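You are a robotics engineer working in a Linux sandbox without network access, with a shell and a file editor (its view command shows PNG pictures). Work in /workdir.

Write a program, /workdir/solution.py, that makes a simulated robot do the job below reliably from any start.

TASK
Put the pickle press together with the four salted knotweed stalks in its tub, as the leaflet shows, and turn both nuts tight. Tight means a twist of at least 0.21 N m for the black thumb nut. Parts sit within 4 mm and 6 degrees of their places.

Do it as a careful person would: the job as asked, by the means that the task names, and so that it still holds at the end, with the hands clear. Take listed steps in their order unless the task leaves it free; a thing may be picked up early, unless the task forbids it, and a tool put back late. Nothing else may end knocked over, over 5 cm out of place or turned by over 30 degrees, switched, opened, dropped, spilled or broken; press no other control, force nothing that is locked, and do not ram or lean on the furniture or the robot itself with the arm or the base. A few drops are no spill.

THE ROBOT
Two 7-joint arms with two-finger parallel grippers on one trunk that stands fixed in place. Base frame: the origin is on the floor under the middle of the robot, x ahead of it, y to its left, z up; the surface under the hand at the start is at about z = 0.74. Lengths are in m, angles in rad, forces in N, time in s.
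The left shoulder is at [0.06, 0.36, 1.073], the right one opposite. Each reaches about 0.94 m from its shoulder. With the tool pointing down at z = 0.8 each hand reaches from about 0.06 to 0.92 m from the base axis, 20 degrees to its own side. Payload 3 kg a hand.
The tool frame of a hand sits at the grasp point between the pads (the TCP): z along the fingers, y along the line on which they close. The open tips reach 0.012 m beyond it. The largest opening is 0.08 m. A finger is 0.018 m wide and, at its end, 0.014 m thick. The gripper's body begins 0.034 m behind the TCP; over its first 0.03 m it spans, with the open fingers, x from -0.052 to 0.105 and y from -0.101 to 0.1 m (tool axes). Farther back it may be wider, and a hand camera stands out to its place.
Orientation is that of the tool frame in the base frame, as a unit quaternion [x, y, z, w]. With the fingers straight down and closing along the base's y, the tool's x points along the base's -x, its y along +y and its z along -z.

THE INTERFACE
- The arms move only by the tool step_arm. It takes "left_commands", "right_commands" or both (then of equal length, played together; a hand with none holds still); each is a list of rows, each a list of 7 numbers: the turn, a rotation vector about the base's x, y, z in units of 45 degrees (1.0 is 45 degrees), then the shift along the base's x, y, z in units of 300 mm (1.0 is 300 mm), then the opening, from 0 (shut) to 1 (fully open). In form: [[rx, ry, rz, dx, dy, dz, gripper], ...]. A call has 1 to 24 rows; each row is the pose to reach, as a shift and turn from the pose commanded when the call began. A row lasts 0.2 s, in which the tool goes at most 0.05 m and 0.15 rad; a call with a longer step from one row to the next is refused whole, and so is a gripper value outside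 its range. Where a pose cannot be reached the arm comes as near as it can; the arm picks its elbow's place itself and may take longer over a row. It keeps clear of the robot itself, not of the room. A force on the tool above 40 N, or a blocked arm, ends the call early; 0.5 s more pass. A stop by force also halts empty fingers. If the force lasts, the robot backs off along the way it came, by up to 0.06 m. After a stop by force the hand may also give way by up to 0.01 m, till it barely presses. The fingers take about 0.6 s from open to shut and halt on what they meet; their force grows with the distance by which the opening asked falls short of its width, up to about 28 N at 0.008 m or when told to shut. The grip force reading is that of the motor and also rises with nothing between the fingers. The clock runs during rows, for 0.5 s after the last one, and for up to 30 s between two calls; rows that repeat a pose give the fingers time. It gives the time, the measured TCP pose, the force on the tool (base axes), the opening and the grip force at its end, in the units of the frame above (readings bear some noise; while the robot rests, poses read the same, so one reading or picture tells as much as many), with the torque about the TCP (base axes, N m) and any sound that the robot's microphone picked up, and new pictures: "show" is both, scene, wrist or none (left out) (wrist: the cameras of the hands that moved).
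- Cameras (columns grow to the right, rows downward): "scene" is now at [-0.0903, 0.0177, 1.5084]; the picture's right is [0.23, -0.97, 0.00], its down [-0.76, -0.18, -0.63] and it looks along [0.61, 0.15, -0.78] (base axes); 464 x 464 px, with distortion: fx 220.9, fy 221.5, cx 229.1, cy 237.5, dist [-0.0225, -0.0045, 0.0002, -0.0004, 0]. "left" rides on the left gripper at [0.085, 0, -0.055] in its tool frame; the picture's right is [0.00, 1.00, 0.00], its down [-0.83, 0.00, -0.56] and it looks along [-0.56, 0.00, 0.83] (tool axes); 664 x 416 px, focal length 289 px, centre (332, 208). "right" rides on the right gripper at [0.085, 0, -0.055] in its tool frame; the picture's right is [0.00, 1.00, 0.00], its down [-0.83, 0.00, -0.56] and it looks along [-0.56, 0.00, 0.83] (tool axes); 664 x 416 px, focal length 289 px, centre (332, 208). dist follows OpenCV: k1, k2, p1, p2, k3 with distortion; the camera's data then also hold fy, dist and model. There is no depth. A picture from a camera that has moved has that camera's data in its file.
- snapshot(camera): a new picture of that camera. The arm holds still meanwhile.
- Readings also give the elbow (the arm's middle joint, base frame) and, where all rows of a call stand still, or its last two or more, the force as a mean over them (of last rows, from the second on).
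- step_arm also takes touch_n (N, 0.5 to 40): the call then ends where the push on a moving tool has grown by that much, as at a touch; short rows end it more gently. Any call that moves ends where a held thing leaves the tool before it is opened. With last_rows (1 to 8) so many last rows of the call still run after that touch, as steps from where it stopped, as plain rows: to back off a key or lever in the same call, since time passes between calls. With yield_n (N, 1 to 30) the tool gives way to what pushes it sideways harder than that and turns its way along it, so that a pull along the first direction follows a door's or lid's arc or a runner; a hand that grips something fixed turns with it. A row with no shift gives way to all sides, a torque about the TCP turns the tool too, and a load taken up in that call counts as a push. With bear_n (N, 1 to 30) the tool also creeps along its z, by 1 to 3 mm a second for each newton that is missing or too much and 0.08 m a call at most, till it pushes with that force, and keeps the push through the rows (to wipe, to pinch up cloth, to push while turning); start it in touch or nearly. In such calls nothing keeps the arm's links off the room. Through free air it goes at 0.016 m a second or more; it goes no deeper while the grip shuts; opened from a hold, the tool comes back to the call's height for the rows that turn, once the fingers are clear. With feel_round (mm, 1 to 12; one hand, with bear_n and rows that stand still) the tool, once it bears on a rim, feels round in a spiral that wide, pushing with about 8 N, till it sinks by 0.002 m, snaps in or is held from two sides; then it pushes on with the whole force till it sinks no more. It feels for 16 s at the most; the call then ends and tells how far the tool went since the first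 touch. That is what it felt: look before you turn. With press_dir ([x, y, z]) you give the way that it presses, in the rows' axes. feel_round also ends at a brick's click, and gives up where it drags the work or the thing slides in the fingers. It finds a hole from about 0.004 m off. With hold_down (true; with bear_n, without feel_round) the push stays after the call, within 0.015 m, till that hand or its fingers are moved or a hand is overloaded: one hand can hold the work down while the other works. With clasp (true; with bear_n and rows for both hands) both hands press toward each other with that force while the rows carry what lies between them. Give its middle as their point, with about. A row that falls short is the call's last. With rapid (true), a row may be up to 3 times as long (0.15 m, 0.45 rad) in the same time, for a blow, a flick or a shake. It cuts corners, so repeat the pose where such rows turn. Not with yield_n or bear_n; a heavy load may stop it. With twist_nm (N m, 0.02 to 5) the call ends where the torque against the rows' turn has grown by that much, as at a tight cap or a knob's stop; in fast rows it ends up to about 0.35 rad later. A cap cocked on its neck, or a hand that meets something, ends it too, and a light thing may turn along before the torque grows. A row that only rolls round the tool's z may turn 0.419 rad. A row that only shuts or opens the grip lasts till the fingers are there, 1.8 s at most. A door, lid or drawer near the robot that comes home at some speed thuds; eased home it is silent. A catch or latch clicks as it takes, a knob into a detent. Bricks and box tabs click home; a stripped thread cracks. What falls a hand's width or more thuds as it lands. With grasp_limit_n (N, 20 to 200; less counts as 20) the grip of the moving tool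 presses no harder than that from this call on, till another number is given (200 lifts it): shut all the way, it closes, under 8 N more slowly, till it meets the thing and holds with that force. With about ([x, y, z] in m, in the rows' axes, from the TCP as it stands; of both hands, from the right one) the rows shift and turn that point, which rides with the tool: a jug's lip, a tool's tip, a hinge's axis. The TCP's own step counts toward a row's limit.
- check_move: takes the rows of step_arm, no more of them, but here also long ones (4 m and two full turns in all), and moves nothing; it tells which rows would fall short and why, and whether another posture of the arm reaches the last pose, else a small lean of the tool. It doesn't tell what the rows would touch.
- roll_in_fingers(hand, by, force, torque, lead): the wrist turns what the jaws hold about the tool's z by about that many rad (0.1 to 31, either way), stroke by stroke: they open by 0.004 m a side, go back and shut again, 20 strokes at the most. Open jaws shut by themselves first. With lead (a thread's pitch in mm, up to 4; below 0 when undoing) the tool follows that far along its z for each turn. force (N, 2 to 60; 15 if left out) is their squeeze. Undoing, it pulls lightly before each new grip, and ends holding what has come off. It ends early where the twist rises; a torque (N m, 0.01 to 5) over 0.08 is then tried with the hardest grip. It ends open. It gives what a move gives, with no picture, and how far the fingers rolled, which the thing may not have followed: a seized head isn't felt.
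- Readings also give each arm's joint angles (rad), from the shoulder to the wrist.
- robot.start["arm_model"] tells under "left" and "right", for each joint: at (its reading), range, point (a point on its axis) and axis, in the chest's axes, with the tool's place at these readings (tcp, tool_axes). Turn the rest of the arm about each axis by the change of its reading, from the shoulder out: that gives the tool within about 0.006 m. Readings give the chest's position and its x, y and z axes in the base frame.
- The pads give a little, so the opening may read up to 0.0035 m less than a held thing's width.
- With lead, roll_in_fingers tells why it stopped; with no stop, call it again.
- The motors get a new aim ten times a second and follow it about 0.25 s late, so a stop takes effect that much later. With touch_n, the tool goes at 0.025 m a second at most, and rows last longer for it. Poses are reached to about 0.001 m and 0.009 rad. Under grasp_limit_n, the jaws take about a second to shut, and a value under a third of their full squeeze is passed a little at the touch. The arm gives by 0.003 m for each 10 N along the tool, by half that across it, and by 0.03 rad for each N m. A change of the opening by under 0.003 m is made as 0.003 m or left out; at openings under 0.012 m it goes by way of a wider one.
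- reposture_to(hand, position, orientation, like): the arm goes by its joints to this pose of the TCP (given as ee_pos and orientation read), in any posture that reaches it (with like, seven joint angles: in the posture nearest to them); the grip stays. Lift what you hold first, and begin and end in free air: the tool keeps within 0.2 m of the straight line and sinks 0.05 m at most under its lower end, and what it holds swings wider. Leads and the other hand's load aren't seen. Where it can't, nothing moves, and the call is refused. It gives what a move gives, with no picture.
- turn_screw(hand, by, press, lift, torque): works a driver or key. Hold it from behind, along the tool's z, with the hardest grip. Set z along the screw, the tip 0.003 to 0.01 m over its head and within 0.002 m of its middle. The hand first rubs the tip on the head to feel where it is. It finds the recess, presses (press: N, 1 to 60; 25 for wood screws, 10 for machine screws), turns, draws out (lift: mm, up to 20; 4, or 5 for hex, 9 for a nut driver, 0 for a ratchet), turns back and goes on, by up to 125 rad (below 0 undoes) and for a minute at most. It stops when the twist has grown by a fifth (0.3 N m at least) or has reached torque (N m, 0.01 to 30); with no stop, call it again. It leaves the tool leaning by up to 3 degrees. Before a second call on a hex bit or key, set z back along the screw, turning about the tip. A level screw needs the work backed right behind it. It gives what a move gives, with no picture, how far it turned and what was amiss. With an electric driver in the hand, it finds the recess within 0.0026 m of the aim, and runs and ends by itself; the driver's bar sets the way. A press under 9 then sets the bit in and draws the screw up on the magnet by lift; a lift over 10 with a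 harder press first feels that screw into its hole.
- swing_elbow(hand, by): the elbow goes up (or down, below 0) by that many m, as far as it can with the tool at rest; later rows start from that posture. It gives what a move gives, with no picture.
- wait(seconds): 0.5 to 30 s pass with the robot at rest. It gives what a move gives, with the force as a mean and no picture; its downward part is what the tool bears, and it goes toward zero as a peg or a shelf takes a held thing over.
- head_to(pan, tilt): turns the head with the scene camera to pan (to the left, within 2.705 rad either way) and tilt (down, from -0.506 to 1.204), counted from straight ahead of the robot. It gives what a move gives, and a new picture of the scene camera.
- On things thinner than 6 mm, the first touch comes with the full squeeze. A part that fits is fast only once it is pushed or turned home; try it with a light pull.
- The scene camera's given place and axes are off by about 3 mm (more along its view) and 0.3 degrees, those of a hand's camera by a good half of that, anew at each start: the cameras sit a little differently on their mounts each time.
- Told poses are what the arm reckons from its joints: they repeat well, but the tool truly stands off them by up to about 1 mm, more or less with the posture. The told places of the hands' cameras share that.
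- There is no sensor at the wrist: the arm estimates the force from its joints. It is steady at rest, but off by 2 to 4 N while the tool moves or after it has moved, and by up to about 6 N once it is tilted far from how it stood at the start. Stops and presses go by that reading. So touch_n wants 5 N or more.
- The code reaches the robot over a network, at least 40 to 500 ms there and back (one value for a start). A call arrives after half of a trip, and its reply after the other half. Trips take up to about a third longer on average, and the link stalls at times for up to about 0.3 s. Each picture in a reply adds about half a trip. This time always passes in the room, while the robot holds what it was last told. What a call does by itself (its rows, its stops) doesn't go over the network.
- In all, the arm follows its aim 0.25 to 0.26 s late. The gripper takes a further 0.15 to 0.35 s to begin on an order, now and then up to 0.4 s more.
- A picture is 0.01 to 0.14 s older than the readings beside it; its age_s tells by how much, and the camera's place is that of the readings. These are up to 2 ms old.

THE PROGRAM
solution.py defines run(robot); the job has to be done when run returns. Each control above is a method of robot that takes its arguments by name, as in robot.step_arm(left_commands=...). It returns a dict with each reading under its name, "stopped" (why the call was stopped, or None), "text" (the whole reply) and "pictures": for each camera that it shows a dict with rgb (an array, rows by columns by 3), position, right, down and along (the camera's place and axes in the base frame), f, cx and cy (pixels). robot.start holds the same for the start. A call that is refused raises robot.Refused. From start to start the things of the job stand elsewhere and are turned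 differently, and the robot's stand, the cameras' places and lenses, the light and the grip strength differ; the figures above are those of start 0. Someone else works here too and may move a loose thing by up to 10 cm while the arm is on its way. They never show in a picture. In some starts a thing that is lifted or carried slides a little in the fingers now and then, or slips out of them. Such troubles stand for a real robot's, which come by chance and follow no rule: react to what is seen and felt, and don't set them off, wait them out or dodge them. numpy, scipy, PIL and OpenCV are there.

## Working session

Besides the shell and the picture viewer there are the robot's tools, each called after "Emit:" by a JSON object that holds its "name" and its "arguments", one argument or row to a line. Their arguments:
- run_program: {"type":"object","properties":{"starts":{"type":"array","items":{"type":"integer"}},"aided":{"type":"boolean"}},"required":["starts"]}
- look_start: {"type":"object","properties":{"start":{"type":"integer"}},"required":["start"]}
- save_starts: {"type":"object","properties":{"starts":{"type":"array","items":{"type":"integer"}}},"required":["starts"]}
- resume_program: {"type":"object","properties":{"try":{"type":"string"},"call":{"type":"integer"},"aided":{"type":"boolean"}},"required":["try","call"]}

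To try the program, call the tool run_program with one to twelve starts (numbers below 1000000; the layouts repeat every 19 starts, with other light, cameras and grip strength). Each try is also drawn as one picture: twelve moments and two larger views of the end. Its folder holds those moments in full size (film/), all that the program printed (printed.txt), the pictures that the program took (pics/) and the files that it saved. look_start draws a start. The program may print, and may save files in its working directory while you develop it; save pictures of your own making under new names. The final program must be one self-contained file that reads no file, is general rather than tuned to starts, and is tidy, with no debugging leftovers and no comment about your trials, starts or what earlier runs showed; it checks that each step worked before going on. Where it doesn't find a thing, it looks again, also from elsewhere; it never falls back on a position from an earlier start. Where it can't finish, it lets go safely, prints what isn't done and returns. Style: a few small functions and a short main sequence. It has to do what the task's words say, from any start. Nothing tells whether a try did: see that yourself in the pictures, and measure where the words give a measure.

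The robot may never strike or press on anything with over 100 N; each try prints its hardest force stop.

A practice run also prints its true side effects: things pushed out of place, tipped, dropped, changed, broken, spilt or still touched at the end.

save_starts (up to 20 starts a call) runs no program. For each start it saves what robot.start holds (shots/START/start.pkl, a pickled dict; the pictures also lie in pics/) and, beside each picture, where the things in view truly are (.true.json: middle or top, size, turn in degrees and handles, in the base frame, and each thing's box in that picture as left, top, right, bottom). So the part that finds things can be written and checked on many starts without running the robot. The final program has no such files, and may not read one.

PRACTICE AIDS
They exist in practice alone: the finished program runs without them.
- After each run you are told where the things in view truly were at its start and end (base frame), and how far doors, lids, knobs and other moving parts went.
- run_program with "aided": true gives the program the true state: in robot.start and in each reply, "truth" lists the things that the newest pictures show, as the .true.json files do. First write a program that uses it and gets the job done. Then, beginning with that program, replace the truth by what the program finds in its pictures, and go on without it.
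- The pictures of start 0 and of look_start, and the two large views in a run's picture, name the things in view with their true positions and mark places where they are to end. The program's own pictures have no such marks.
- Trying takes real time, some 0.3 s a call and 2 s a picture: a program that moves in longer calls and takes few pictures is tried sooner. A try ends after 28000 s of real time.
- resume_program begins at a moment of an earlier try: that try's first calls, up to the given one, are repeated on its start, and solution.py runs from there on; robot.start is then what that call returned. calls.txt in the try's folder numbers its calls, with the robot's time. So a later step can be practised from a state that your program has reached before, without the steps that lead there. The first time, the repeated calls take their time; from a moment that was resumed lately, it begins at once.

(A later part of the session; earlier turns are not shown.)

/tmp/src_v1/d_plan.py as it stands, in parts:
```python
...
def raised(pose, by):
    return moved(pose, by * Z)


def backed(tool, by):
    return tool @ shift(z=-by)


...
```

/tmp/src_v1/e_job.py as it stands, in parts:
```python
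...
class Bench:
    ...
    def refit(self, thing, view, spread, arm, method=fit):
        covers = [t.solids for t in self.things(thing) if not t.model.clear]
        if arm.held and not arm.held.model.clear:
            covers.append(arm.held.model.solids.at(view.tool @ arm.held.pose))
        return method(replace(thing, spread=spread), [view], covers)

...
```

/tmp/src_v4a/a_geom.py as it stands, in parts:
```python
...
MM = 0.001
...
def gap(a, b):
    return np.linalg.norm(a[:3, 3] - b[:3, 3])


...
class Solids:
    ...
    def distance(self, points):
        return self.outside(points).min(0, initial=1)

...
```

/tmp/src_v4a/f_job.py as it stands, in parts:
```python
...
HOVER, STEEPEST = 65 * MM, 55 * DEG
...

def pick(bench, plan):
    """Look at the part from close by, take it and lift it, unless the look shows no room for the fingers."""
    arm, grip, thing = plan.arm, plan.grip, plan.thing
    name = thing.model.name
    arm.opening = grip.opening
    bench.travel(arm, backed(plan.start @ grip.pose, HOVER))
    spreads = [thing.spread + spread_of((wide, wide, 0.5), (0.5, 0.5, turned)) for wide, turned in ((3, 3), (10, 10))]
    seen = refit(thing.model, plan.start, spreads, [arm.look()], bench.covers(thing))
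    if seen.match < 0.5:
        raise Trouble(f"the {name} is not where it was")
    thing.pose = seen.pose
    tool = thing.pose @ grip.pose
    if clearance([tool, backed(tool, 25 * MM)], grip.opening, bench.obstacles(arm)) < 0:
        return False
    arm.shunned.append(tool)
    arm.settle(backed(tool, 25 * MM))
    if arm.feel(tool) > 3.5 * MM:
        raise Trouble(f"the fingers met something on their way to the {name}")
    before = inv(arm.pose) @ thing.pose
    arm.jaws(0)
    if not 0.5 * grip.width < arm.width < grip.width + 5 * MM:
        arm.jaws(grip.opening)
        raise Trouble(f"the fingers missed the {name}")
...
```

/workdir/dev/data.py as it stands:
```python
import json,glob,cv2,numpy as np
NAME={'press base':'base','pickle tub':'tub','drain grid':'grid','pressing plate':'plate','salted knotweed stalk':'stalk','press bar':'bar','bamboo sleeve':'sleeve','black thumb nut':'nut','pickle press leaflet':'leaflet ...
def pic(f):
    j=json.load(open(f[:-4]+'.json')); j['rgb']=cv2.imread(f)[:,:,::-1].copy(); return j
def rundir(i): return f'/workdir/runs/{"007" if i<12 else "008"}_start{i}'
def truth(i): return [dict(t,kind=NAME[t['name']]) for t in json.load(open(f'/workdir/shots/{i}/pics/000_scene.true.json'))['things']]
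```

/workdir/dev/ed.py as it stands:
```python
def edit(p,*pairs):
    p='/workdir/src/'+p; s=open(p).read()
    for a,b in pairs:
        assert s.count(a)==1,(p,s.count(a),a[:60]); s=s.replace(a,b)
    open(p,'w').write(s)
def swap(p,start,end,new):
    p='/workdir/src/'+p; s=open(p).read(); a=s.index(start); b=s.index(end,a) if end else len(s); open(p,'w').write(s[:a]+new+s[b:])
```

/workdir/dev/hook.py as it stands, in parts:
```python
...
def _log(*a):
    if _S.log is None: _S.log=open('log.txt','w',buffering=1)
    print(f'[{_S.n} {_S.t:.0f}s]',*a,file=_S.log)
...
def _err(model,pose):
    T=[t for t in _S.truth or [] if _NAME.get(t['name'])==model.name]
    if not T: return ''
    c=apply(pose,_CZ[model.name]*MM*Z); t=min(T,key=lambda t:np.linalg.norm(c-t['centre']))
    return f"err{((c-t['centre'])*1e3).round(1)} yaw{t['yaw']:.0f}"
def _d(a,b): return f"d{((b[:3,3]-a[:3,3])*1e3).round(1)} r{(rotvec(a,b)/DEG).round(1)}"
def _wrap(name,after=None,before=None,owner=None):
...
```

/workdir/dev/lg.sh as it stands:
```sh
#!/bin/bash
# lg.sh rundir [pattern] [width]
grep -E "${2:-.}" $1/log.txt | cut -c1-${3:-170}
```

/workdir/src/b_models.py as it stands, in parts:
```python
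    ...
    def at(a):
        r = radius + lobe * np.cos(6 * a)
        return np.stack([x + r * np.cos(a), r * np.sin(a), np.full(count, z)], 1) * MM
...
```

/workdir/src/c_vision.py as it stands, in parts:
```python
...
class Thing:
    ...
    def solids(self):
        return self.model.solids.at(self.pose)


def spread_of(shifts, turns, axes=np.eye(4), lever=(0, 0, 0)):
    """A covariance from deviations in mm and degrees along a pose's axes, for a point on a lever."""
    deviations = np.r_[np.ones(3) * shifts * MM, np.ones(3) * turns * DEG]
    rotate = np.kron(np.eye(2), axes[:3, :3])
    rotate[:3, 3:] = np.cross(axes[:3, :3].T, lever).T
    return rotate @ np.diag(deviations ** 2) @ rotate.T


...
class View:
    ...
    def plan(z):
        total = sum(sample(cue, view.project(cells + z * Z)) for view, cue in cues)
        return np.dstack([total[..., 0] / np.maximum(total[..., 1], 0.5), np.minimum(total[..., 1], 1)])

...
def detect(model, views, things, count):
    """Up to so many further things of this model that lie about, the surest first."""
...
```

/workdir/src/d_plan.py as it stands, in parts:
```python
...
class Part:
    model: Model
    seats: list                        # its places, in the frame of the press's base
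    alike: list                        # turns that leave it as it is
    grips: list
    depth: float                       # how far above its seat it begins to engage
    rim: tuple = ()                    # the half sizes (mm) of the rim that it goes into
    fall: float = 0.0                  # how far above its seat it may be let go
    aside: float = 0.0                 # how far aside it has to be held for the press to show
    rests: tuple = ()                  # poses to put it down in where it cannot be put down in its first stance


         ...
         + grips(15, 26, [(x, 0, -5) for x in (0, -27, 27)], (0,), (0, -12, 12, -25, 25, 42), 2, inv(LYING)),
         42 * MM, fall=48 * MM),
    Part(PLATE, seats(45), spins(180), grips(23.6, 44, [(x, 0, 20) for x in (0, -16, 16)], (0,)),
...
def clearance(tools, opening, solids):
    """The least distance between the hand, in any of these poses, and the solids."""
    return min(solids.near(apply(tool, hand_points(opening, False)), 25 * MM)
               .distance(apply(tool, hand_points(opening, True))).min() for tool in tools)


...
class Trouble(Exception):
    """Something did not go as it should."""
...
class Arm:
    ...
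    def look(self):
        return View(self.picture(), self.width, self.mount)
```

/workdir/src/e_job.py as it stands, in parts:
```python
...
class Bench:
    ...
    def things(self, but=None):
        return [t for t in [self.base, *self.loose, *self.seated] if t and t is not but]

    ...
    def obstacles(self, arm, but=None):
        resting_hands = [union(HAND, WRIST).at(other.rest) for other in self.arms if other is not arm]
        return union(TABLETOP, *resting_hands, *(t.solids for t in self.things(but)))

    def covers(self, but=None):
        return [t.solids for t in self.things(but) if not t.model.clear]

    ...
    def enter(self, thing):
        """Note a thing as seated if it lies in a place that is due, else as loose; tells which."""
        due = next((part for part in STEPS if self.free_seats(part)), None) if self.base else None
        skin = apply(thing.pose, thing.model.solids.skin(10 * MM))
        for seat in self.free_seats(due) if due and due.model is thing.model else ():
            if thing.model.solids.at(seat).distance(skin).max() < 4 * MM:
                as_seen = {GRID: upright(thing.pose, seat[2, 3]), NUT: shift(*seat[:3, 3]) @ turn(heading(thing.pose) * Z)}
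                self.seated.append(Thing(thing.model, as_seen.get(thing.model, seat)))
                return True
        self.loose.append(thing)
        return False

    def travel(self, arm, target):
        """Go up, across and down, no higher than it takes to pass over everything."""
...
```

```bash
cd /workdir && python3 - <<'EOF'
exec(open('dev/ed.py').read())
edit('d_plan.py',
('''    rests: tuple = ()                  # poses''','''    proud: float = 0.0                 # how much too high it may seem to sit
    rests: tuple = ()                  # poses'''),
('''         42 * MM, fall=48 * MM),''','''         42 * MM, fall=48 * MM, proud=4 * MM),'''))
edit('e_job.py',
('''            if thing.model.solids.at(seat).distance(skin).max() < 4 * MM:
''','''            proud = np.clip((thing.pose - seat)[2, 3], 0, due.proud)
            if thing.model.solids.at(raised(seat, proud)).distance(skin).max() < 4 * MM:
'''))
swap('f_job.py','def pick(bench, plan):','    arm.shunned.append(tool)','''def check_place(bench, thing, pose, view):
    """Refresh a loose part's pose from a close view; tells whether it lies the way up that was thought."""
    spreads = [thing.spread + spread_of((wide, wide, 0.5), (0.5, 0.5, turned)) for wide, turned in ((3, 3), (10, 10))]
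    seen = refit(thing.model, pose, spreads, [view], bench.covers(thing))
    for other in detect(thing.model, [view], bench.things(thing), 1) if seen.match < 0.7 else ():
        if other.match > max(0.7, seen.match + 0.1) and gap(other.pose, pose) < 30 * MM:
            thing.pose = other.pose
            return False
    if seen.match < 0.5:
        raise Trouble(f"the {thing.model.name} is not where it was")
    thing.pose = seen.pose
    return True


def pick(bench, plan):
    """Look at the part from close by, take it and lift it, unless the look calls for another plan."""
    arm, grip, thing = plan.arm, plan.grip, plan.thing
    name = thing.model.name
    arm.opening = grip.opening
    bench.travel(arm, backed(plan.start @ grip.pose, HOVER))
    as_planned = check_place(bench, thing, plan.start, arm.look())
    tool = thing.pose @ grip.pose
    if not as_planned or clearance([tool, backed(tool, 25 * MM)], grip.opening, bench.obstacles(arm)) < 0:
        return False
''')
EOF
cat >> dev/hook.py <<'EOF'
_wrap('check_place',lambda r,s,b,t,*a:r or _log(' restanced',t.model.name,_err(t.model,t.pose)))
_wrap('go',lambda r,s,arm,t:gap(arm.pose,t)>6*MM and _log('  SHORT',arm.side,t[:3,3].round(3),_d(t,arm.pose),arm.readings[arm.side+'_joint angles']),owner=Arm)
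EOF
python3 dev/build.py
```

```text
1662 lines
```

Emit:
{"name": "run_program", "arguments": {
  "starts": [37,38,42,43,44,45,46,47,48,49],
  "aided": true
}}

```text
start 37: the program ran to its end; ended at 707 s after 508 calls; force stops 0; side effects: none; picture: runs/028_start37/film.png
truly, at the start (base frame, m): press base middle [0.535, -0.055, 0.798], turned -92.0 degrees; pickle tub middle [0.691, 0.316, 0.769], turned 155.0 degrees; drain grid middle [0.475, 0.398, 0.757], turned 172.0 degrees; pressing plate middle [0.454, 0.175, 0.767], turned 12.0 degrees; salted knotweed stalk middle [0.549, 0.164, 0.757], turned -91.0 degrees; salted knotweed stalk middle [0.577, 0.164, 0.757], turned -91.0 degrees; salted knotweed stalk middle [0.717, 0.169, 0.749], turned -75.0 degrees; salted knotweed stalk middle [0.688, 0.122, 0.749], turned -91.0 degrees; press bar middle [0.541, -0.286, 0.757], turned 3.0 degrees; bamboo sleeve middle [0.651, -0.118, 0.771], turned -68.0 degrees; bamboo sleeve middle [0.573, -0.219, 0.78], turned -87.0 degrees; black thumb nut middle [0.494, -0.22, 0.757], turned 78.0 degrees; black thumb nut middle [0.422, -0.019, 0.748], turned 155.0 degrees; pickling board middle [0.537, 0.239, 0.749], turned -91.0 degrees; fittings board middle [0.539, -0.251, 0.753], turned -87.0 degrees
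truly, at the end (base frame, m): press base middle [0.536, -0.054, 0.798], turned -94.0 degrees; pickle tub middle [0.535, -0.054, 0.782], turned 87.0 degrees; drain grid middle [0.535, -0.053, 0.773], turned 87.0 degrees; pressing plate middle [0.536, -0.054, 0.803], turned -93.0 degrees; salted knotweed stalk middle [0.532, -0.091, 0.776], turned 176.0 degrees; press bar middle [0.537, -0.054, 0.829], turned 86.0 degrees; bamboo sleeve middle [0.541, 0.029, 0.791], turned -73.0 degrees; bamboo sleeve middle [0.53, -0.137, 0.791], turned -90.0 degrees; black thumb nut middle [0.531, -0.137, 0.846], turned 16.0 degrees; black thumb nut middle [0.541, 0.029, 0.846], turned -155.0 degrees; fittings board middle [0.539, -0.251, 0.753], turned -87.0 degrees
The press is put together and both nuts are tight.

start 38: the program ran to its end; ended at 798 s after 533 calls; force stops 0; side effects: none; picture: runs/028_start38/film.png
truly, at the start (base frame, m): press base middle [0.461, -0.003, 0.798], turned -5.0 degrees; pickle tub middle [0.489, 0.353, 0.771], turned -88.0 degrees; drain grid middle [0.359, 0.35, 0.758], turned -88.0 degrees; pressing plate middle [0.346, 0.18, 0.767], turned 163.0 degrees; salted knotweed stalk middle [0.442, 0.202, 0.757], turned -88.0 degrees; salted knotweed stalk middle [0.47, 0.203, 0.757], turned -88.0 degrees; salted knotweed stalk middle [0.537, 0.135, 0.757], turned -147.0 degrees; salted knotweed stalk middle [0.6, 0.258, 0.748], turned 93.0 degrees; press bar middle [0.465, -0.259, 0.757], turned -5.0 degrees; bamboo sleeve middle [0.511, -0.113, 0.75], turned 10.0 degrees; bamboo sleeve middle [0.456, -0.171, 0.78], turned -70.0 degrees; black thumb nut middle [0.405, -0.18, 0.757], turned 90.0 degrees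; black thumb nut middle [0.291, -0.042, 0.748], turned -18.0 degrees; pickle press leaflet middle [0.721, -0.014, 0.873], turned -86.0 degrees; pickling board middle [0.427, 0.277, 0.749], turned -88.0 degrees; fittings board middle [0.435, -0.21, 0.753], turned -90.0 degrees
truly, at the end (base frame, m): press base middle [0.46, -0.003, 0.798], turned -7.0 degrees; pickle tub middle [0.459, -0.003, 0.782], turned -7.0 degrees; drain grid middle [0.458, -0.004, 0.773], turned 173.0 degrees; pressing plate middle [0.46, -0.003, 0.803], turned 174.0 degrees; salted knotweed stalk middle [0.445, -0.002, 0.776], turned -96.0 degrees; salted knotweed stalk middle [0.419, 0.002, 0.776], turned -97.0 degrees; salted knotweed stalk middle [0.497, -0.009, 0.776], turned -96.0 degrees; salted knotweed stalk middle [0.47, -0.005, 0.776], turned 83.0 degrees; press bar middle [0.46, -0.003, 0.829], turned -7.0 degrees; bamboo sleeve middle [0.377, 0.006, 0.791], turned 100.0 degrees; bamboo sleeve middle [0.542, -0.013, 0.791], turned -38.0 degrees; black thumb nut middle [0.543, -0.013, 0.846], turned 48.0 degrees; black thumb nut middle [0.378, 0.007, 0.846], turned -66.0 degrees; fittings board middle [0.435, -0.21, 0.753], turned -90.0 degrees; pickling board middle [0.427, 0.277, 0.749], turned -88.0 degrees
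The press is put together and both nuts are tight.

start 42: the program ran to its end; ended at 780 s after 572 calls; force stops 0; side effects: none; picture: runs/028_start42/film.png
truly, at the start (base frame, m): press base middle [0.371, -0.043, 0.798], turned 53.0 degrees; pickle tub middle [0.425, 0.341, 0.771], turned 105.0 degrees; drain grid middle [0.279, 0.318, 0.758], turned 110.0 degrees; pressing plate middle [0.315, 0.178, 0.767], turned -87.0 degrees; salted knotweed stalk middle [0.556, 0.305, 0.748], turned -148.0 degrees; salted knotweed stalk middle [0.422, 0.183, 0.757], turned -87.0 degrees; salted knotweed stalk middle [0.45, 0.185, 0.757], turned -87.0 degrees; salted knotweed stalk middle [0.538, -0.062, 0.748], turned -117.0 degrees; press bar middle [0.365, -0.294, 0.757], turned -170.0 degrees; bamboo sleeve middle [0.473, -0.36, 0.771], turned -104.0 degrees; bamboo sleeve middle [0.42, -0.23, 0.78], turned -90.0 degrees; black thumb nut middle [0.355, -0.23, 0.757], turned 90.0 degrees; black thumb nut middle [0.24, -0.213, 0.748], turned 13.0 degrees; fittings board middle [0.385, -0.26, 0.753], turned -90.0 degrees; pickle press leaflet middle [0.707, -0.07, 0.873], turned -98.0 degrees; pickling board middle [0.377, 0.256, 0.749], turned -87.0 degrees
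truly, at the end (base frame, m): press base middle [0.367, -0.043, 0.798], turned 52.0 degrees; pickle tub middle [0.366, -0.042, 0.782], turned 52.0 degrees; drain grid middle [0.365, -0.041, 0.773], turned 52.0 degrees; pressing plate middle [0.366, -0.043, 0.803], turned -128.0 degrees; press bar middle [0.367, -0.042, 0.829], turned -129.0 degrees; bamboo sleeve middle [0.419, 0.022, 0.791], turned -91.0 degrees; bamboo sleeve middle [0.315, -0.107, 0.791], turned -131.0 degrees; black thumb nut middle [0.315, -0.108, 0.846], turned 48.0 degrees; black thumb nut middle [0.418, 0.022, 0.846], turned 112.0 degrees; fittings board middle [0.385, -0.26, 0.753], turned -90.0 degrees
Taking stock again: the tub is not where it was.
Taking stock again: the left arm does not get where it should.
The press is put together and both nuts are tight.

start 43: the program ran to its end; ended at 717 s after 514 calls; force stops 0; side effects: none; picture: runs/028_start43/film.png
truly, at the start (base frame, m): press base middle [0.4, -0.006, 0.798], turned -89.0 degrees; pickle tub middle [0.441, 0.379, 0.771], turned -90.0 degrees; drain grid middle [0.296, 0.473, 0.757], turned 109.0 degrees; pressing plate middle [0.285, 0.231, 0.767], turned 139.0 degrees; salted knotweed stalk middle [0.39, 0.229, 0.757], turned -90.0 degrees; salted knotweed stalk middle [0.482, 0.109, 0.748], turned 174.0 degrees; salted knotweed stalk middle [0.446, 0.229, 0.757], turned -90.0 degrees; salted knotweed stalk middle [0.555, 0.27, 0.748], turned -133.0 degrees; press bar middle [0.385, -0.245, 0.757], turned 0.0 degrees; bamboo sleeve middle [0.542, -0.069, 0.771], turned 26.0 degrees; bamboo sleeve middle [0.42, -0.18, 0.78], turned -90.0 degrees; black thumb nut middle [0.355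, -0.18, 0.757], turned 90.0 degrees; black thumb nut middle [0.282, -0.072, 0.748], turned 100.0 degrees; pickle press leaflet middle [0.677, -0.042, 0.873], turned -90.0 degrees; pickling board middle [0.377, 0.304, 0.749], turned -90.0 degrees; fittings board middle [0.385, -0.21, 0.753], turned -90.0 degrees
truly, at the end (base frame, m): press base middle [0.403, -0.005, 0.798], turned -90.0 degrees; pickle tub middle [0.404, -0.006, 0.782], turned -90.0 degrees; drain grid middle [0.404, -0.007, 0.773], turned -90.0 degrees; pressing plate middle [0.404, -0.006, 0.803], turned 91.0 degrees; salted knotweed stalk middle [0.404, -0.046, 0.776], turned 0.0 degrees; press bar middle [0.403, -0.005, 0.829], turned 90.0 degrees; bamboo sleeve middle [0.405, -0.088, 0.791], turned 89.0 degrees; bamboo sleeve middle [0.403, 0.077, 0.791], turned -68.0 degrees; black thumb nut middle [0.404, -0.088, 0.846], turned 22.0 degrees; black thumb nut middle [0.403, 0.078, 0.846], turned 97.0 degrees; fittings board middle [0.385, -0.21, 0.753], turned -90.0 degrees; pickling board middle [0.377, 0.304, 0.749], turned -90.0 degrees
The press is put together and both nuts are tight.

start 44: the program ran to its end; ended at 767 s after 561 calls; force stops 0; side effects: none; picture: runs/028_start44/film.png
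truly, at the start (base frame, m): press base middle [0.467, -0.035, 0.798], turned -13.0 degrees; pickle tub middle [0.549, 0.36, 0.771], turned -90.0 degrees; drain grid middle [0.394, 0.362, 0.758], turned -168.0 degrees; pressing plate middle [0.383, 0.236, 0.767], turned 3.0 degrees; salted knotweed stalk middle [0.64, 0.046, 0.748], turned -46.0 degrees; salted knotweed stalk middle [0.703, 0.378, 0.748], turned 135.0 degrees; salted knotweed stalk middle [0.507, 0.112, 0.754], turned -124.0 degrees; salted knotweed stalk middle [0.684, 0.197, 0.749], turned 64.0 degrees; press bar middle [0.485, -0.245, 0.757], turned 0.0 degrees; bamboo sleeve middle [0.536, -0.331, 0.771], turned -9.0 degrees; bamboo sleeve middle [0.501, -0.162, 0.78], turned -95.0 degrees; black thumb nut middle [0.455, -0.18, 0.757], turned 90.0 degrees; black thumb nut middle [0.355, 0.089, 0.748], turned -2.0 degrees; pickling board middle [0.485, 0.285, 0.749], turned -90.0 degrees; fittings board middle [0.485, -0.21, 0.753], turned -90.0 degrees; pickle press leaflet middle [0.808, 0.035, 0.873], turned -92.0 degrees
truly, at the end (base frame, m): press base middle [0.468, -0.032, 0.798], turned -16.0 degrees; pickle tub middle [0.467, -0.031, 0.782], turned -16.0 degrees; drain grid middle [0.466, -0.032, 0.773], turned 164.0 degrees; pressing plate middle [0.467, -0.031, 0.803], turned -16.0 degrees; salted knotweed stalk middle [0.429, -0.022, 0.776], turned 75.0 degrees; salted knotweed stalk middle [0.479, -0.036, 0.776], turned 74.0 degrees; salted knotweed stalk middle [0.453, -0.029, 0.776], turned 74.0 degrees; salted knotweed stalk middle [0.503, -0.042, 0.776], turned 74.0 degrees; press bar middle [0.467, -0.031, 0.829], turned -16.0 degrees; bamboo sleeve middle [0.387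, -0.009, 0.791], turned 2.0 degrees; bamboo sleeve middle [0.547, -0.054, 0.791], turned -81.0 degrees; black thumb nut middle [0.547, -0.054, 0.846], turned 40.0 degrees; black thumb nut middle [0.388, -0.009, 0.846], turned -12.0 degrees; fittings board middle [0.485, -0.21, 0.753], turned -90.0 degrees; pickling board middle [0.485, 0.285, 0.749], turned -90.0 degrees
Taking stock again: the nut is not where it was.
The press is put together and both nuts are tight.

start 45: the program ran to its end; ended at 705 s after 492 calls; force stops 0; side effects: none; picture: runs/028_start45/film.png
truly, at the start (base frame, m): press base middle [0.439, -0.002, 0.798], turned -177.0 degrees; pickle tub middle [0.49, 0.355, 0.771], turned -90.0 degrees; drain grid middle [0.37, 0.371, 0.758], turned 91.0 degrees; pressing plate middle [0.343, 0.218, 0.767], turned 158.0 degrees; salted knotweed stalk middle [0.582, 0.249, 0.748], turned 96.0 degrees; salted knotweed stalk middle [0.466, 0.206, 0.757], turned -90.0 degrees; salted knotweed stalk middle [0.494, 0.205, 0.757], turned -90.0 degrees; salted knotweed stalk middle [0.594, 0.102, 0.748], turned -137.0 degrees; press bar middle [0.435, -0.245, 0.757], turned 0.0 degrees; bamboo sleeve middle [0.587, -0.303, 0.771], turned 41.0 degrees; bamboo sleeve middle [0.47, -0.18, 0.78], turned -90.0 degrees; black thumb nut middle [0.405, -0.18, 0.757], turned 90.0 degrees; black thumb nut middle [0.356, -0.112, 0.748], turned 64.0 degrees; fittings board middle [0.435, -0.21, 0.753], turned -90.0 degrees; pickling board middle [0.425, 0.281, 0.749], turned -90.0 degrees; pickle press leaflet middle [0.734, -0.003, 0.873], turned -85.0 degrees
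truly, at the end (base frame, m): press base middle [0.44, -0.001, 0.798], turned -180.0 degrees; pickle tub middle [0.441, -0.001, 0.782], turned 0.0 degrees; drain grid middle [0.441, -0.002, 0.773], turned 0.0 degrees; pressing plate middle [0.441, -0.002, 0.803], turned 0.0 degrees; salted knotweed stalk middle [0.455, -0.003, 0.776], turned 91.0 degrees; salted knotweed stalk middle [0.429, -0.002, 0.776], turned -90.0 degrees; salted knotweed stalk middle [0.481, -0.003, 0.776], turned -90.0 degrees; press bar middle [0.44, -0.001, 0.829], turned 0.0 degrees; bamboo sleeve middle [0.523, -0.001, 0.791], turned 40.0 degrees; bamboo sleeve middle [0.357, -0.002, 0.791], turned -90.0 degrees; black thumb nut middle [0.523, -0.001, 0.846], turned 57.0 degrees; black thumb nut middle [0.357, -0.002, 0.846], turned 0.0 degrees; fittings board middle [0.435, -0.21, 0.753], turned -90.0 degrees; pickling board middle [0.425, 0.281, 0.749], turned -90.0 degrees
The press is put together and both nuts are tight.

start 46: the program ran to its end; ended at 638 s after 512 calls; force stops 0; side effects: none; picture: runs/028_start46/film.png
truly, at the start (base frame, m): press base middle [0.512, -0.003, 0.798], turned -88.0 degrees; pickle tub middle [0.647, 0.358, 0.768], turned -178.0 degrees; drain grid middle [0.375, 0.445, 0.758], turned 99.0 degrees; pressing plate middle [0.404, 0.279, 0.767], turned -90.0 degrees; salted knotweed stalk middle [0.504, 0.23, 0.757], turned -87.0 degrees; salted knotweed stalk middle [0.611, 0.17, 0.757], turned 0.0 degrees; salted knotweed stalk middle [0.56, 0.233, 0.757], turned -87.0 degrees; salted knotweed stalk middle [0.518, 0.381, 0.757], turned 166.0 degrees; press bar middle [0.522, -0.258, 0.757], turned 172.0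 degrees; bamboo sleeve middle [0.644, -0.135, 0.771], turned -85.0 degrees; bamboo sleeve middle [0.516, -0.19, 0.78], turned -86.0 degrees; black thumb nut middle [0.451, -0.195, 0.757], turned 94.0 degrees; black thumb nut middle [0.372, -0.093, 0.748], turned 160.0 degrees; fittings board middle [0.483, -0.222, 0.753], turned -86.0 degrees; pickling board middle [0.486, 0.304, 0.749], turned -87.0 degrees; pickle press leaflet middle [0.817, -0.023, 0.873], turned -79.0 degrees
truly, at the end (base frame, m): press base middle [0.514, -0.004, 0.798], turned -90.0 degrees; pickle tub middle [0.513, -0.004, 0.782], turned 90.0 degrees; drain grid middle [0.514, -0.002, 0.773], turned 90.0 degrees; pressing plate middle [0.513, -0.003, 0.803], turned -90.0 degrees; salted knotweed stalk middle [0.514, -0.041, 0.776], turned 0.0 degrees; press bar middle [0.514, -0.004, 0.829], turned -90.0 degrees; bamboo sleeve middle [0.514, -0.088, 0.791], turned -58.0 degrees; bamboo sleeve middle [0.514, 0.078, 0.791], turned -84.0 degrees; black thumb nut middle [0.514, -0.087, 0.846], turned 21.0 degrees; black thumb nut middle [0.514, 0.079, 0.846], turned 145.0 degrees; fittings board middle [0.483, -0.222, 0.753], turned -86.0 degrees; pickling board middle [0.486, 0.304, 0.749], turned -87.0 degrees
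The press is put together and both nuts are tight.

start 47: the program ran to its end; ended at 894 s after 530 calls; force stops 0; side effects: none; picture: runs/028_start47/film.png
truly, at the start (base frame, m): press base middle [0.46, -0.005, 0.798], turned -90.0 degrees; pickle tub middle [0.499, 0.36, 0.771], turned -90.0 degrees; drain grid middle [0.347, 0.352, 0.758], turned -31.0 degrees; pressing plate middle [0.369, 0.21, 0.767], turned -90.0 degrees; salted knotweed stalk middle [0.612, 0.365, 0.748], turned 66.0 degrees; salted knotweed stalk middle [0.476, 0.21, 0.757], turned -90.0 degrees; salted knotweed stalk middle [0.63, 0.293, 0.749], turned -50.0 degrees; salted knotweed stalk middle [0.584, 0.055, 0.748], turned -29.0 degrees; press bar middle [0.427, -0.237, 0.757], turned -2.0 degrees; bamboo sleeve middle [0.595, -0.117, 0.771], turned 98.0 degrees; bamboo sleeve middle [0.462, -0.191, 0.78], turned -54.0 degrees; black thumb nut middle [0.399, -0.171, 0.757], turned 88.0 degrees; black thumb nut middle [0.341, 0.039, 0.748], turned -166.0 degrees; pickle press leaflet middle [0.742, -0.029, 0.873], turned -89.0 degrees; pickling board middle [0.435, 0.285, 0.749], turned -90.0 degrees; fittings board middle [0.428, -0.202, 0.753], turned -92.0 degrees
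truly, at the end (base frame, m): press base middle [0.463, -0.007, 0.798], turned -93.0 degrees; pickle tub middle [0.462, -0.006, 0.782], turned -93.0 degrees; drain grid middle [0.462, -0.006, 0.773], turned -93.0 degrees; pressing plate middle [0.462, -0.006, 0.803], turned -94.0 degrees; salted knotweed stalk middle [0.459, -0.044, 0.776], turned 177.0 degrees; press bar middle [0.463, -0.007, 0.829], turned 86.0 degrees; bamboo sleeve middle [0.468, 0.076, 0.791], turned 138.0 degrees; bamboo sleeve middle [0.458, -0.089, 0.791], turned -71.0 degrees; black thumb nut middle [0.458, -0.089, 0.846], turned 16.0 degrees; black thumb nut middle [0.468, 0.076, 0.846], turned 144.0 degrees; fittings board middle [0.428, -0.202, 0.753], turned -92.0 degrees; pickling board middle [0.435, 0.285, 0.749], turned -90.0 degrees
Taking stock again: the fingers missed the nut.
The press is put together and both nuts are tight.

start 48: the program ran to its end; ended at 921 s after 641 calls; force stops 0; side effects: none; picture: runs/028_start48/film.png
truly, at the start (base frame, m): press base middle [0.363, -0.098, 0.798], turned -170.0 degrees; pickle tub middle [0.537, 0.242, 0.768], turned -172.0 degrees; drain grid middle [0.336, 0.379, 0.756], turned 165.0 degrees; pressing plate middle [0.29, 0.164, 0.767], turned 119.0 degrees; salted knotweed stalk middle [0.491, -0.208, 0.748], turned -1.0 degrees; salted knotweed stalk middle [0.414, 0.128, 0.757], turned -91.0 degrees; salted knotweed stalk middle [0.548, 0.031, 0.748], turned -75.0 degrees; salted knotweed stalk middle [0.373, 0.003, 0.748], turned 144.0 degrees; press bar middle [0.389, -0.341, 0.757], turned -4.0 degrees; bamboo sleeve middle [0.553, -0.359, 0.75], turned -92.0 degrees; bamboo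 sleeve middle [0.428, -0.278, 0.78], turned -94.0 degrees; black thumb nut middle [0.363, -0.274, 0.757], turned 86.0 degrees; black thumb nut middle [0.314, -0.286, 0.757], turned 106.0 degrees; fittings board middle [0.391, -0.306, 0.753], turned -94.0 degrees; pickling board middle [0.373, 0.203, 0.749], turned -91.0 degrees; pickle press leaflet middle [0.713, -0.101, 0.873], turned -94.0 degrees
truly, at the end (base frame, m): press base middle [0.364, -0.097, 0.798], turned -171.0 degrees; pickle tub middle [0.363, -0.099, 0.782], turned -171.0 degrees; drain grid middle [0.364, -0.099, 0.773], turned 9.0 degrees; pressing plate middle [0.364, -0.097, 0.803], turned 9.0 degrees; salted knotweed stalk middle [0.403, -0.091, 0.776], turned -81.0 degrees; salted knotweed stalk middle [0.377, -0.097, 0.776], turned -81.0 degrees; salted knotweed stalk middle [0.352, -0.101, 0.776], turned -81.0 degrees; salted knotweed stalk middle [0.326, -0.105, 0.776], turned 99.0 degrees; press bar middle [0.364, -0.097, 0.829], turned 9.0 degrees; bamboo sleeve middle [0.282, -0.11, 0.791], turned -100.0 degrees; bamboo sleeve middle [0.446, -0.084, 0.791], turned -84.0 degrees; black thumb nut middle [0.446, -0.084, 0.846], turned 65.0 degrees; black thumb nut middle [0.282, -0.111, 0.846], turned 129.0 degrees; fittings board middle [0.391, -0.306, 0.753], turned -94.0 degrees
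Taking stock again: the left arm had come to the end of a joint's range.
The press is put together and both nuts are tight.

start 49: the program ran to its end; ended at 607 s after 493 calls; force stops 0; side effects: none; picture: runs/028_start49/film.png
truly, at the start (base frame, m): press base middle [0.557, -0.009, 0.798], turned 178.0 degrees; pickle tub middle [0.649, 0.394, 0.771], turned -114.0 degrees; drain grid middle [0.466, 0.373, 0.758], turned 22.0 degrees; pressing plate middle [0.474, 0.169, 0.767], turned -115.0 degrees; salted knotweed stalk middle [0.576, 0.234, 0.757], turned -87.0 degrees; salted knotweed stalk middle [0.604, 0.235, 0.757], turned -87.0 degrees; salted knotweed stalk middle [0.681, 0.254, 0.757], turned -134.0 degrees; salted knotweed stalk middle [0.677, 0.136, 0.753], turned 71.0 degrees; press bar middle [0.533, -0.235, 0.757], turned 3.0 degrees; bamboo sleeve middle [0.647, -0.165, 0.78], turned 170.0 degrees; bamboo sleeve middle [0.565, -0.168, 0.78], turned -87.0 degrees; black thumb nut middle [0.515, -0.176, 0.757], turned -91.0 degrees; black thumb nut middle [0.464, -0.172, 0.757], turned 40.0 degrees; fittings board middle [0.531, -0.2, 0.753], turned -87.0 degrees; pickling board middle [0.559, 0.308, 0.749], turned -87.0 degrees; pickle press leaflet middle [0.842, 0.011, 0.873], turned -95.0 degrees
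truly, at the end (base frame, m): press base middle [0.557, -0.011, 0.798], turned 177.0 degrees; pickle tub middle [0.557, -0.011, 0.782], turned -2.0 degrees; drain grid middle [0.556, -0.012, 0.773], turned -3.0 degrees; pressing plate middle [0.557, -0.012, 0.803], turned -2.0 degrees; salted knotweed stalk middle [0.57, -0.012, 0.776], turned -93.0 degrees; salted knotweed stalk middle [0.543, -0.011, 0.776], turned -92.0 degrees; salted knotweed stalk middle [0.518, -0.01, 0.776], turned -93.0 degrees; salted knotweed stalk middle [0.594, -0.013, 0.776], turned 87.0 degrees; press bar middle [0.557, -0.011, 0.829], turned -3.0 degrees; bamboo sleeve middle [0.64, -0.016, 0.791], turned -176.0 degrees; bamboo sleeve middle [0.474, -0.008, 0.791], turned -60.0 degrees; black thumb nut middle [0.474, -0.007, 0.846], turned -127.0 degrees; black thumb nut middle [0.64, -0.015, 0.846], turned 2.0 degrees; fittings board middle [0.531, -0.2, 0.753], turned -87.0 degrees; pickling board middle [0.559, 0.308, 0.749], turned -87.0 degrees
The press is put together and both nuts are tight.
```

```bash
cd /workdir; python3 dev/final.py runs/028_*; for r in runs/028_*; do echo "== $r"; dev/lg.sh $r 'TROUBLE|SHORT|restanced|elbow|SET DOWN|propped|fallen|insert False|wayin' 190; done
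```

```text
028_start37 tub -0.6,-1.0 grid -0.9,-1.1 plate  0.0, 0.0 stalks -0.0,-0.9 | -0.9,-1.8 |  0.2,-2.2 | -1.8,-1.8  max 2.6
028_start38 tub -1.7,-0.2 grid -1.9,-1.2 plate -0.7,-0.1 stalks -3.0, 0.4 | -2.7,-0.7 | -2.8,-0.9 | -1.6,-1.2  max 3.0
028_start42 tub -0.4, 1.0 grid -0.2, 2.4 plate -0.6, 0.8 stalks -0.8, 1.1 | -1.0, 1.7 | -1.0, 3.0 | -0.1, 1.2  max 3.2
028_start43 tub  1.0, 1.0 grid  2.0, 1.0 plate  1.0, 1.0 stalks  2.0, 1.4 |  2.0, 0.1 |  2.0, 0.8 |  2.0, 0.5  max 2.5
028_start44 tub -1.1, 0.1 grid -1.1,-1.0 plate -0.4, 0.2 stalks -0.4,-1.1 | -1.3,-2.2 | -0.5,-1.4 | -1.8,-0.9  max 2.5
028_start45 tub -1.0, 0.0 grid -1.0, 1.0 plate -1.0, 0.3 stalks -2.0, 1.1 | -2.0, 0.8 | -2.0, 0.2 | -2.0, 0.9  max 2.3
028_start46 tub -0.7,-0.3 grid -2.0, 0.0 plate -1.7,-0.3 stalks -2.0,-1.0 | -2.0, 0.0 | -2.7, 0.7 | -2.0, 0.7  max 2.7
028_start47 tub -1.0,-1.0 grid -1.0,-1.0 plate -1.0,-1.0 stalks -2.0,-0.9 | -1.2,-3.4 | -1.3,-2.0 | -1.9,-1.6  max 3.6
028_start48 tub  1.2, 1.2 grid  0.3, 2.0 plate  0.0, 0.0 stalks -0.6,-0.5 |  0.2, 2.0 | -0.5, 2.1 |  0.4, 1.9  max 2.1
028_start49 tub  0.0, 0.0 grid  0.3, 0.4 plate -0.1, 1.0 stalks  1.9, 0.1 | -0.0, 0.3 |  1.0, 0.7 | -0.0, 1.0  max 1.9
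== runs/028_start37
== runs/028_start38
[203 271s]  wayin True calls 3 from d[-0.3 -0.5 73.8] r[-0.2 -0.2 -0.2] to d[-0.8 -0.5 70. ] r[-0.2  0.4 -0.1]
[219 302s] SET DOWN [0.411 0.272 0.78 ]
[285 407s]  wayin True calls 2 from d[-0.4  0.4 12.9] r[ 0.1  0.2 -0.1] to d[-0.2  0.3 10.2] r[-0.2  0.1 -0.1]
== runs/028_start42
[17 26s] TROUBLE the tub is not where it was
[294 380s]   SHORT left [ 0.239 -0.212  1.05 ] d[ 1.3  8.8 -0.3] r[ 0.4 -0.2 -0.4] [-0.744, -0.426, 1.873, 1.909, 0.443, 1.141, 1.103]
[295 381s]   SHORT left [ 0.239 -0.212  0.823] d[  1.2   7.5 224.6] r[-0.1 -0.1 -0.4] [-0.745, -0.428, 1.878, 1.915, 0.45, 1.131, 1.1]
[297 382s]   SHORT left [ 0.239 -0.212  0.783] d[  1.5   7.3 264.7] r[-0.   0.  -6.5] [-0.745, -0.428, 1.876, 1.915, 0.45, 1.131, 1.1]
[298 383s]   SHORT left [ 0.239 -0.212  0.783] d[  1.5   7.3 264.7] r[-0.   0.  -6.5] [-0.745, -0.428, 1.878, 1.915, 0.45, 1.131, 1.1]
[298 383s] TROUBLE the left arm does not get where it should
== runs/028_start43
[37 52s]  insert False d[ 2.6 -2.5 18.2] r[ 0.1 -0.3 -0. ]
== runs/028_start44
[252 323s]  wayin True calls 5 from d[ 0.2 -0.2 33.7] r[0.1 0.2 0. ] to d[ 0.5  0.7 29.7] r[-0.  -0.   0.1]
[262 334s]  wayin True calls 8 from d[-0.2 -0.6 12.6] r[-0.  -0.2  0. ] to d[-1.7 -1.1  8.8] r[-0.1  0.1  0. ]
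[271 343s] TROUBLE the nut is not where it was
== runs/028_start45
== runs/028_start46
[12 11s]  propped stalk 0.76->0.87 d[-0.4 -0.3  1.2] r[-15.2  -1.   -0.9] err[-0.8  0.3  0.3] yaw0 err[-1.2  0.   1.5] yaw0
== runs/028_start47
[253 399s]  wayin True calls 2 from d[-0.4 -0.5 12.3] r[ 0.3 -0.1 -0.1] to d[ 0.1 -1.   8.8] r[-0.1  0.3 -0.1]
[267 419s] TROUBLE the fingers missed the nut
== runs/028_start48
[12 12s]  propped stalk 0.63->0.70 d[-0.6  1.1  2.5] r[  1.4 -11.9  -0.6] err[ 0.1 -0.7  0.2] yaw-91 err[-0.5  0.4  2.7] yaw-91
[23 43s] SET DOWN [0.389 0.227 0.758]
[232 306s] SET DOWN [ 0.515 -0.222  0.75 ]
[264 354s] SET DOWN [ 0.49  -0.447  0.75 ]
[296 402s] SET DOWN [0.34  0.203 0.78 ]
[339 466s]  wayin True calls 2 from d[ 0.1 -0.6 73. ] r[ 0.1  0.1 -0. ] to d[-0.  -1.1 68.4] r[ 0.2 -0.4  0.3]
[392 539s]   SHORT left [ 0.314 -0.286  1.05 ] d[ 10.8 101.7  -0.3] r[-0.1  0.1  8.5] [0.607, 0.22, 0.546, 1.878, -0.126, 1.075, 0.047]
[394 543s] TROUBLE the left arm had come to the end of a joint's range
[408 564s]   elbow right [-0.042, -0.5811, 1.291] tool [0.4088, -0.4206, 1.0506]
== runs/028_start49
[12 11s]  propped sleeve 0.72->0.96 d[ 5.2  1.8 -1.8] r[  2.4 -12.7 -13.4] err[-4.1 -1.  -2.1] yaw170 err[ 1.   0.8 -3.9] yaw170
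```

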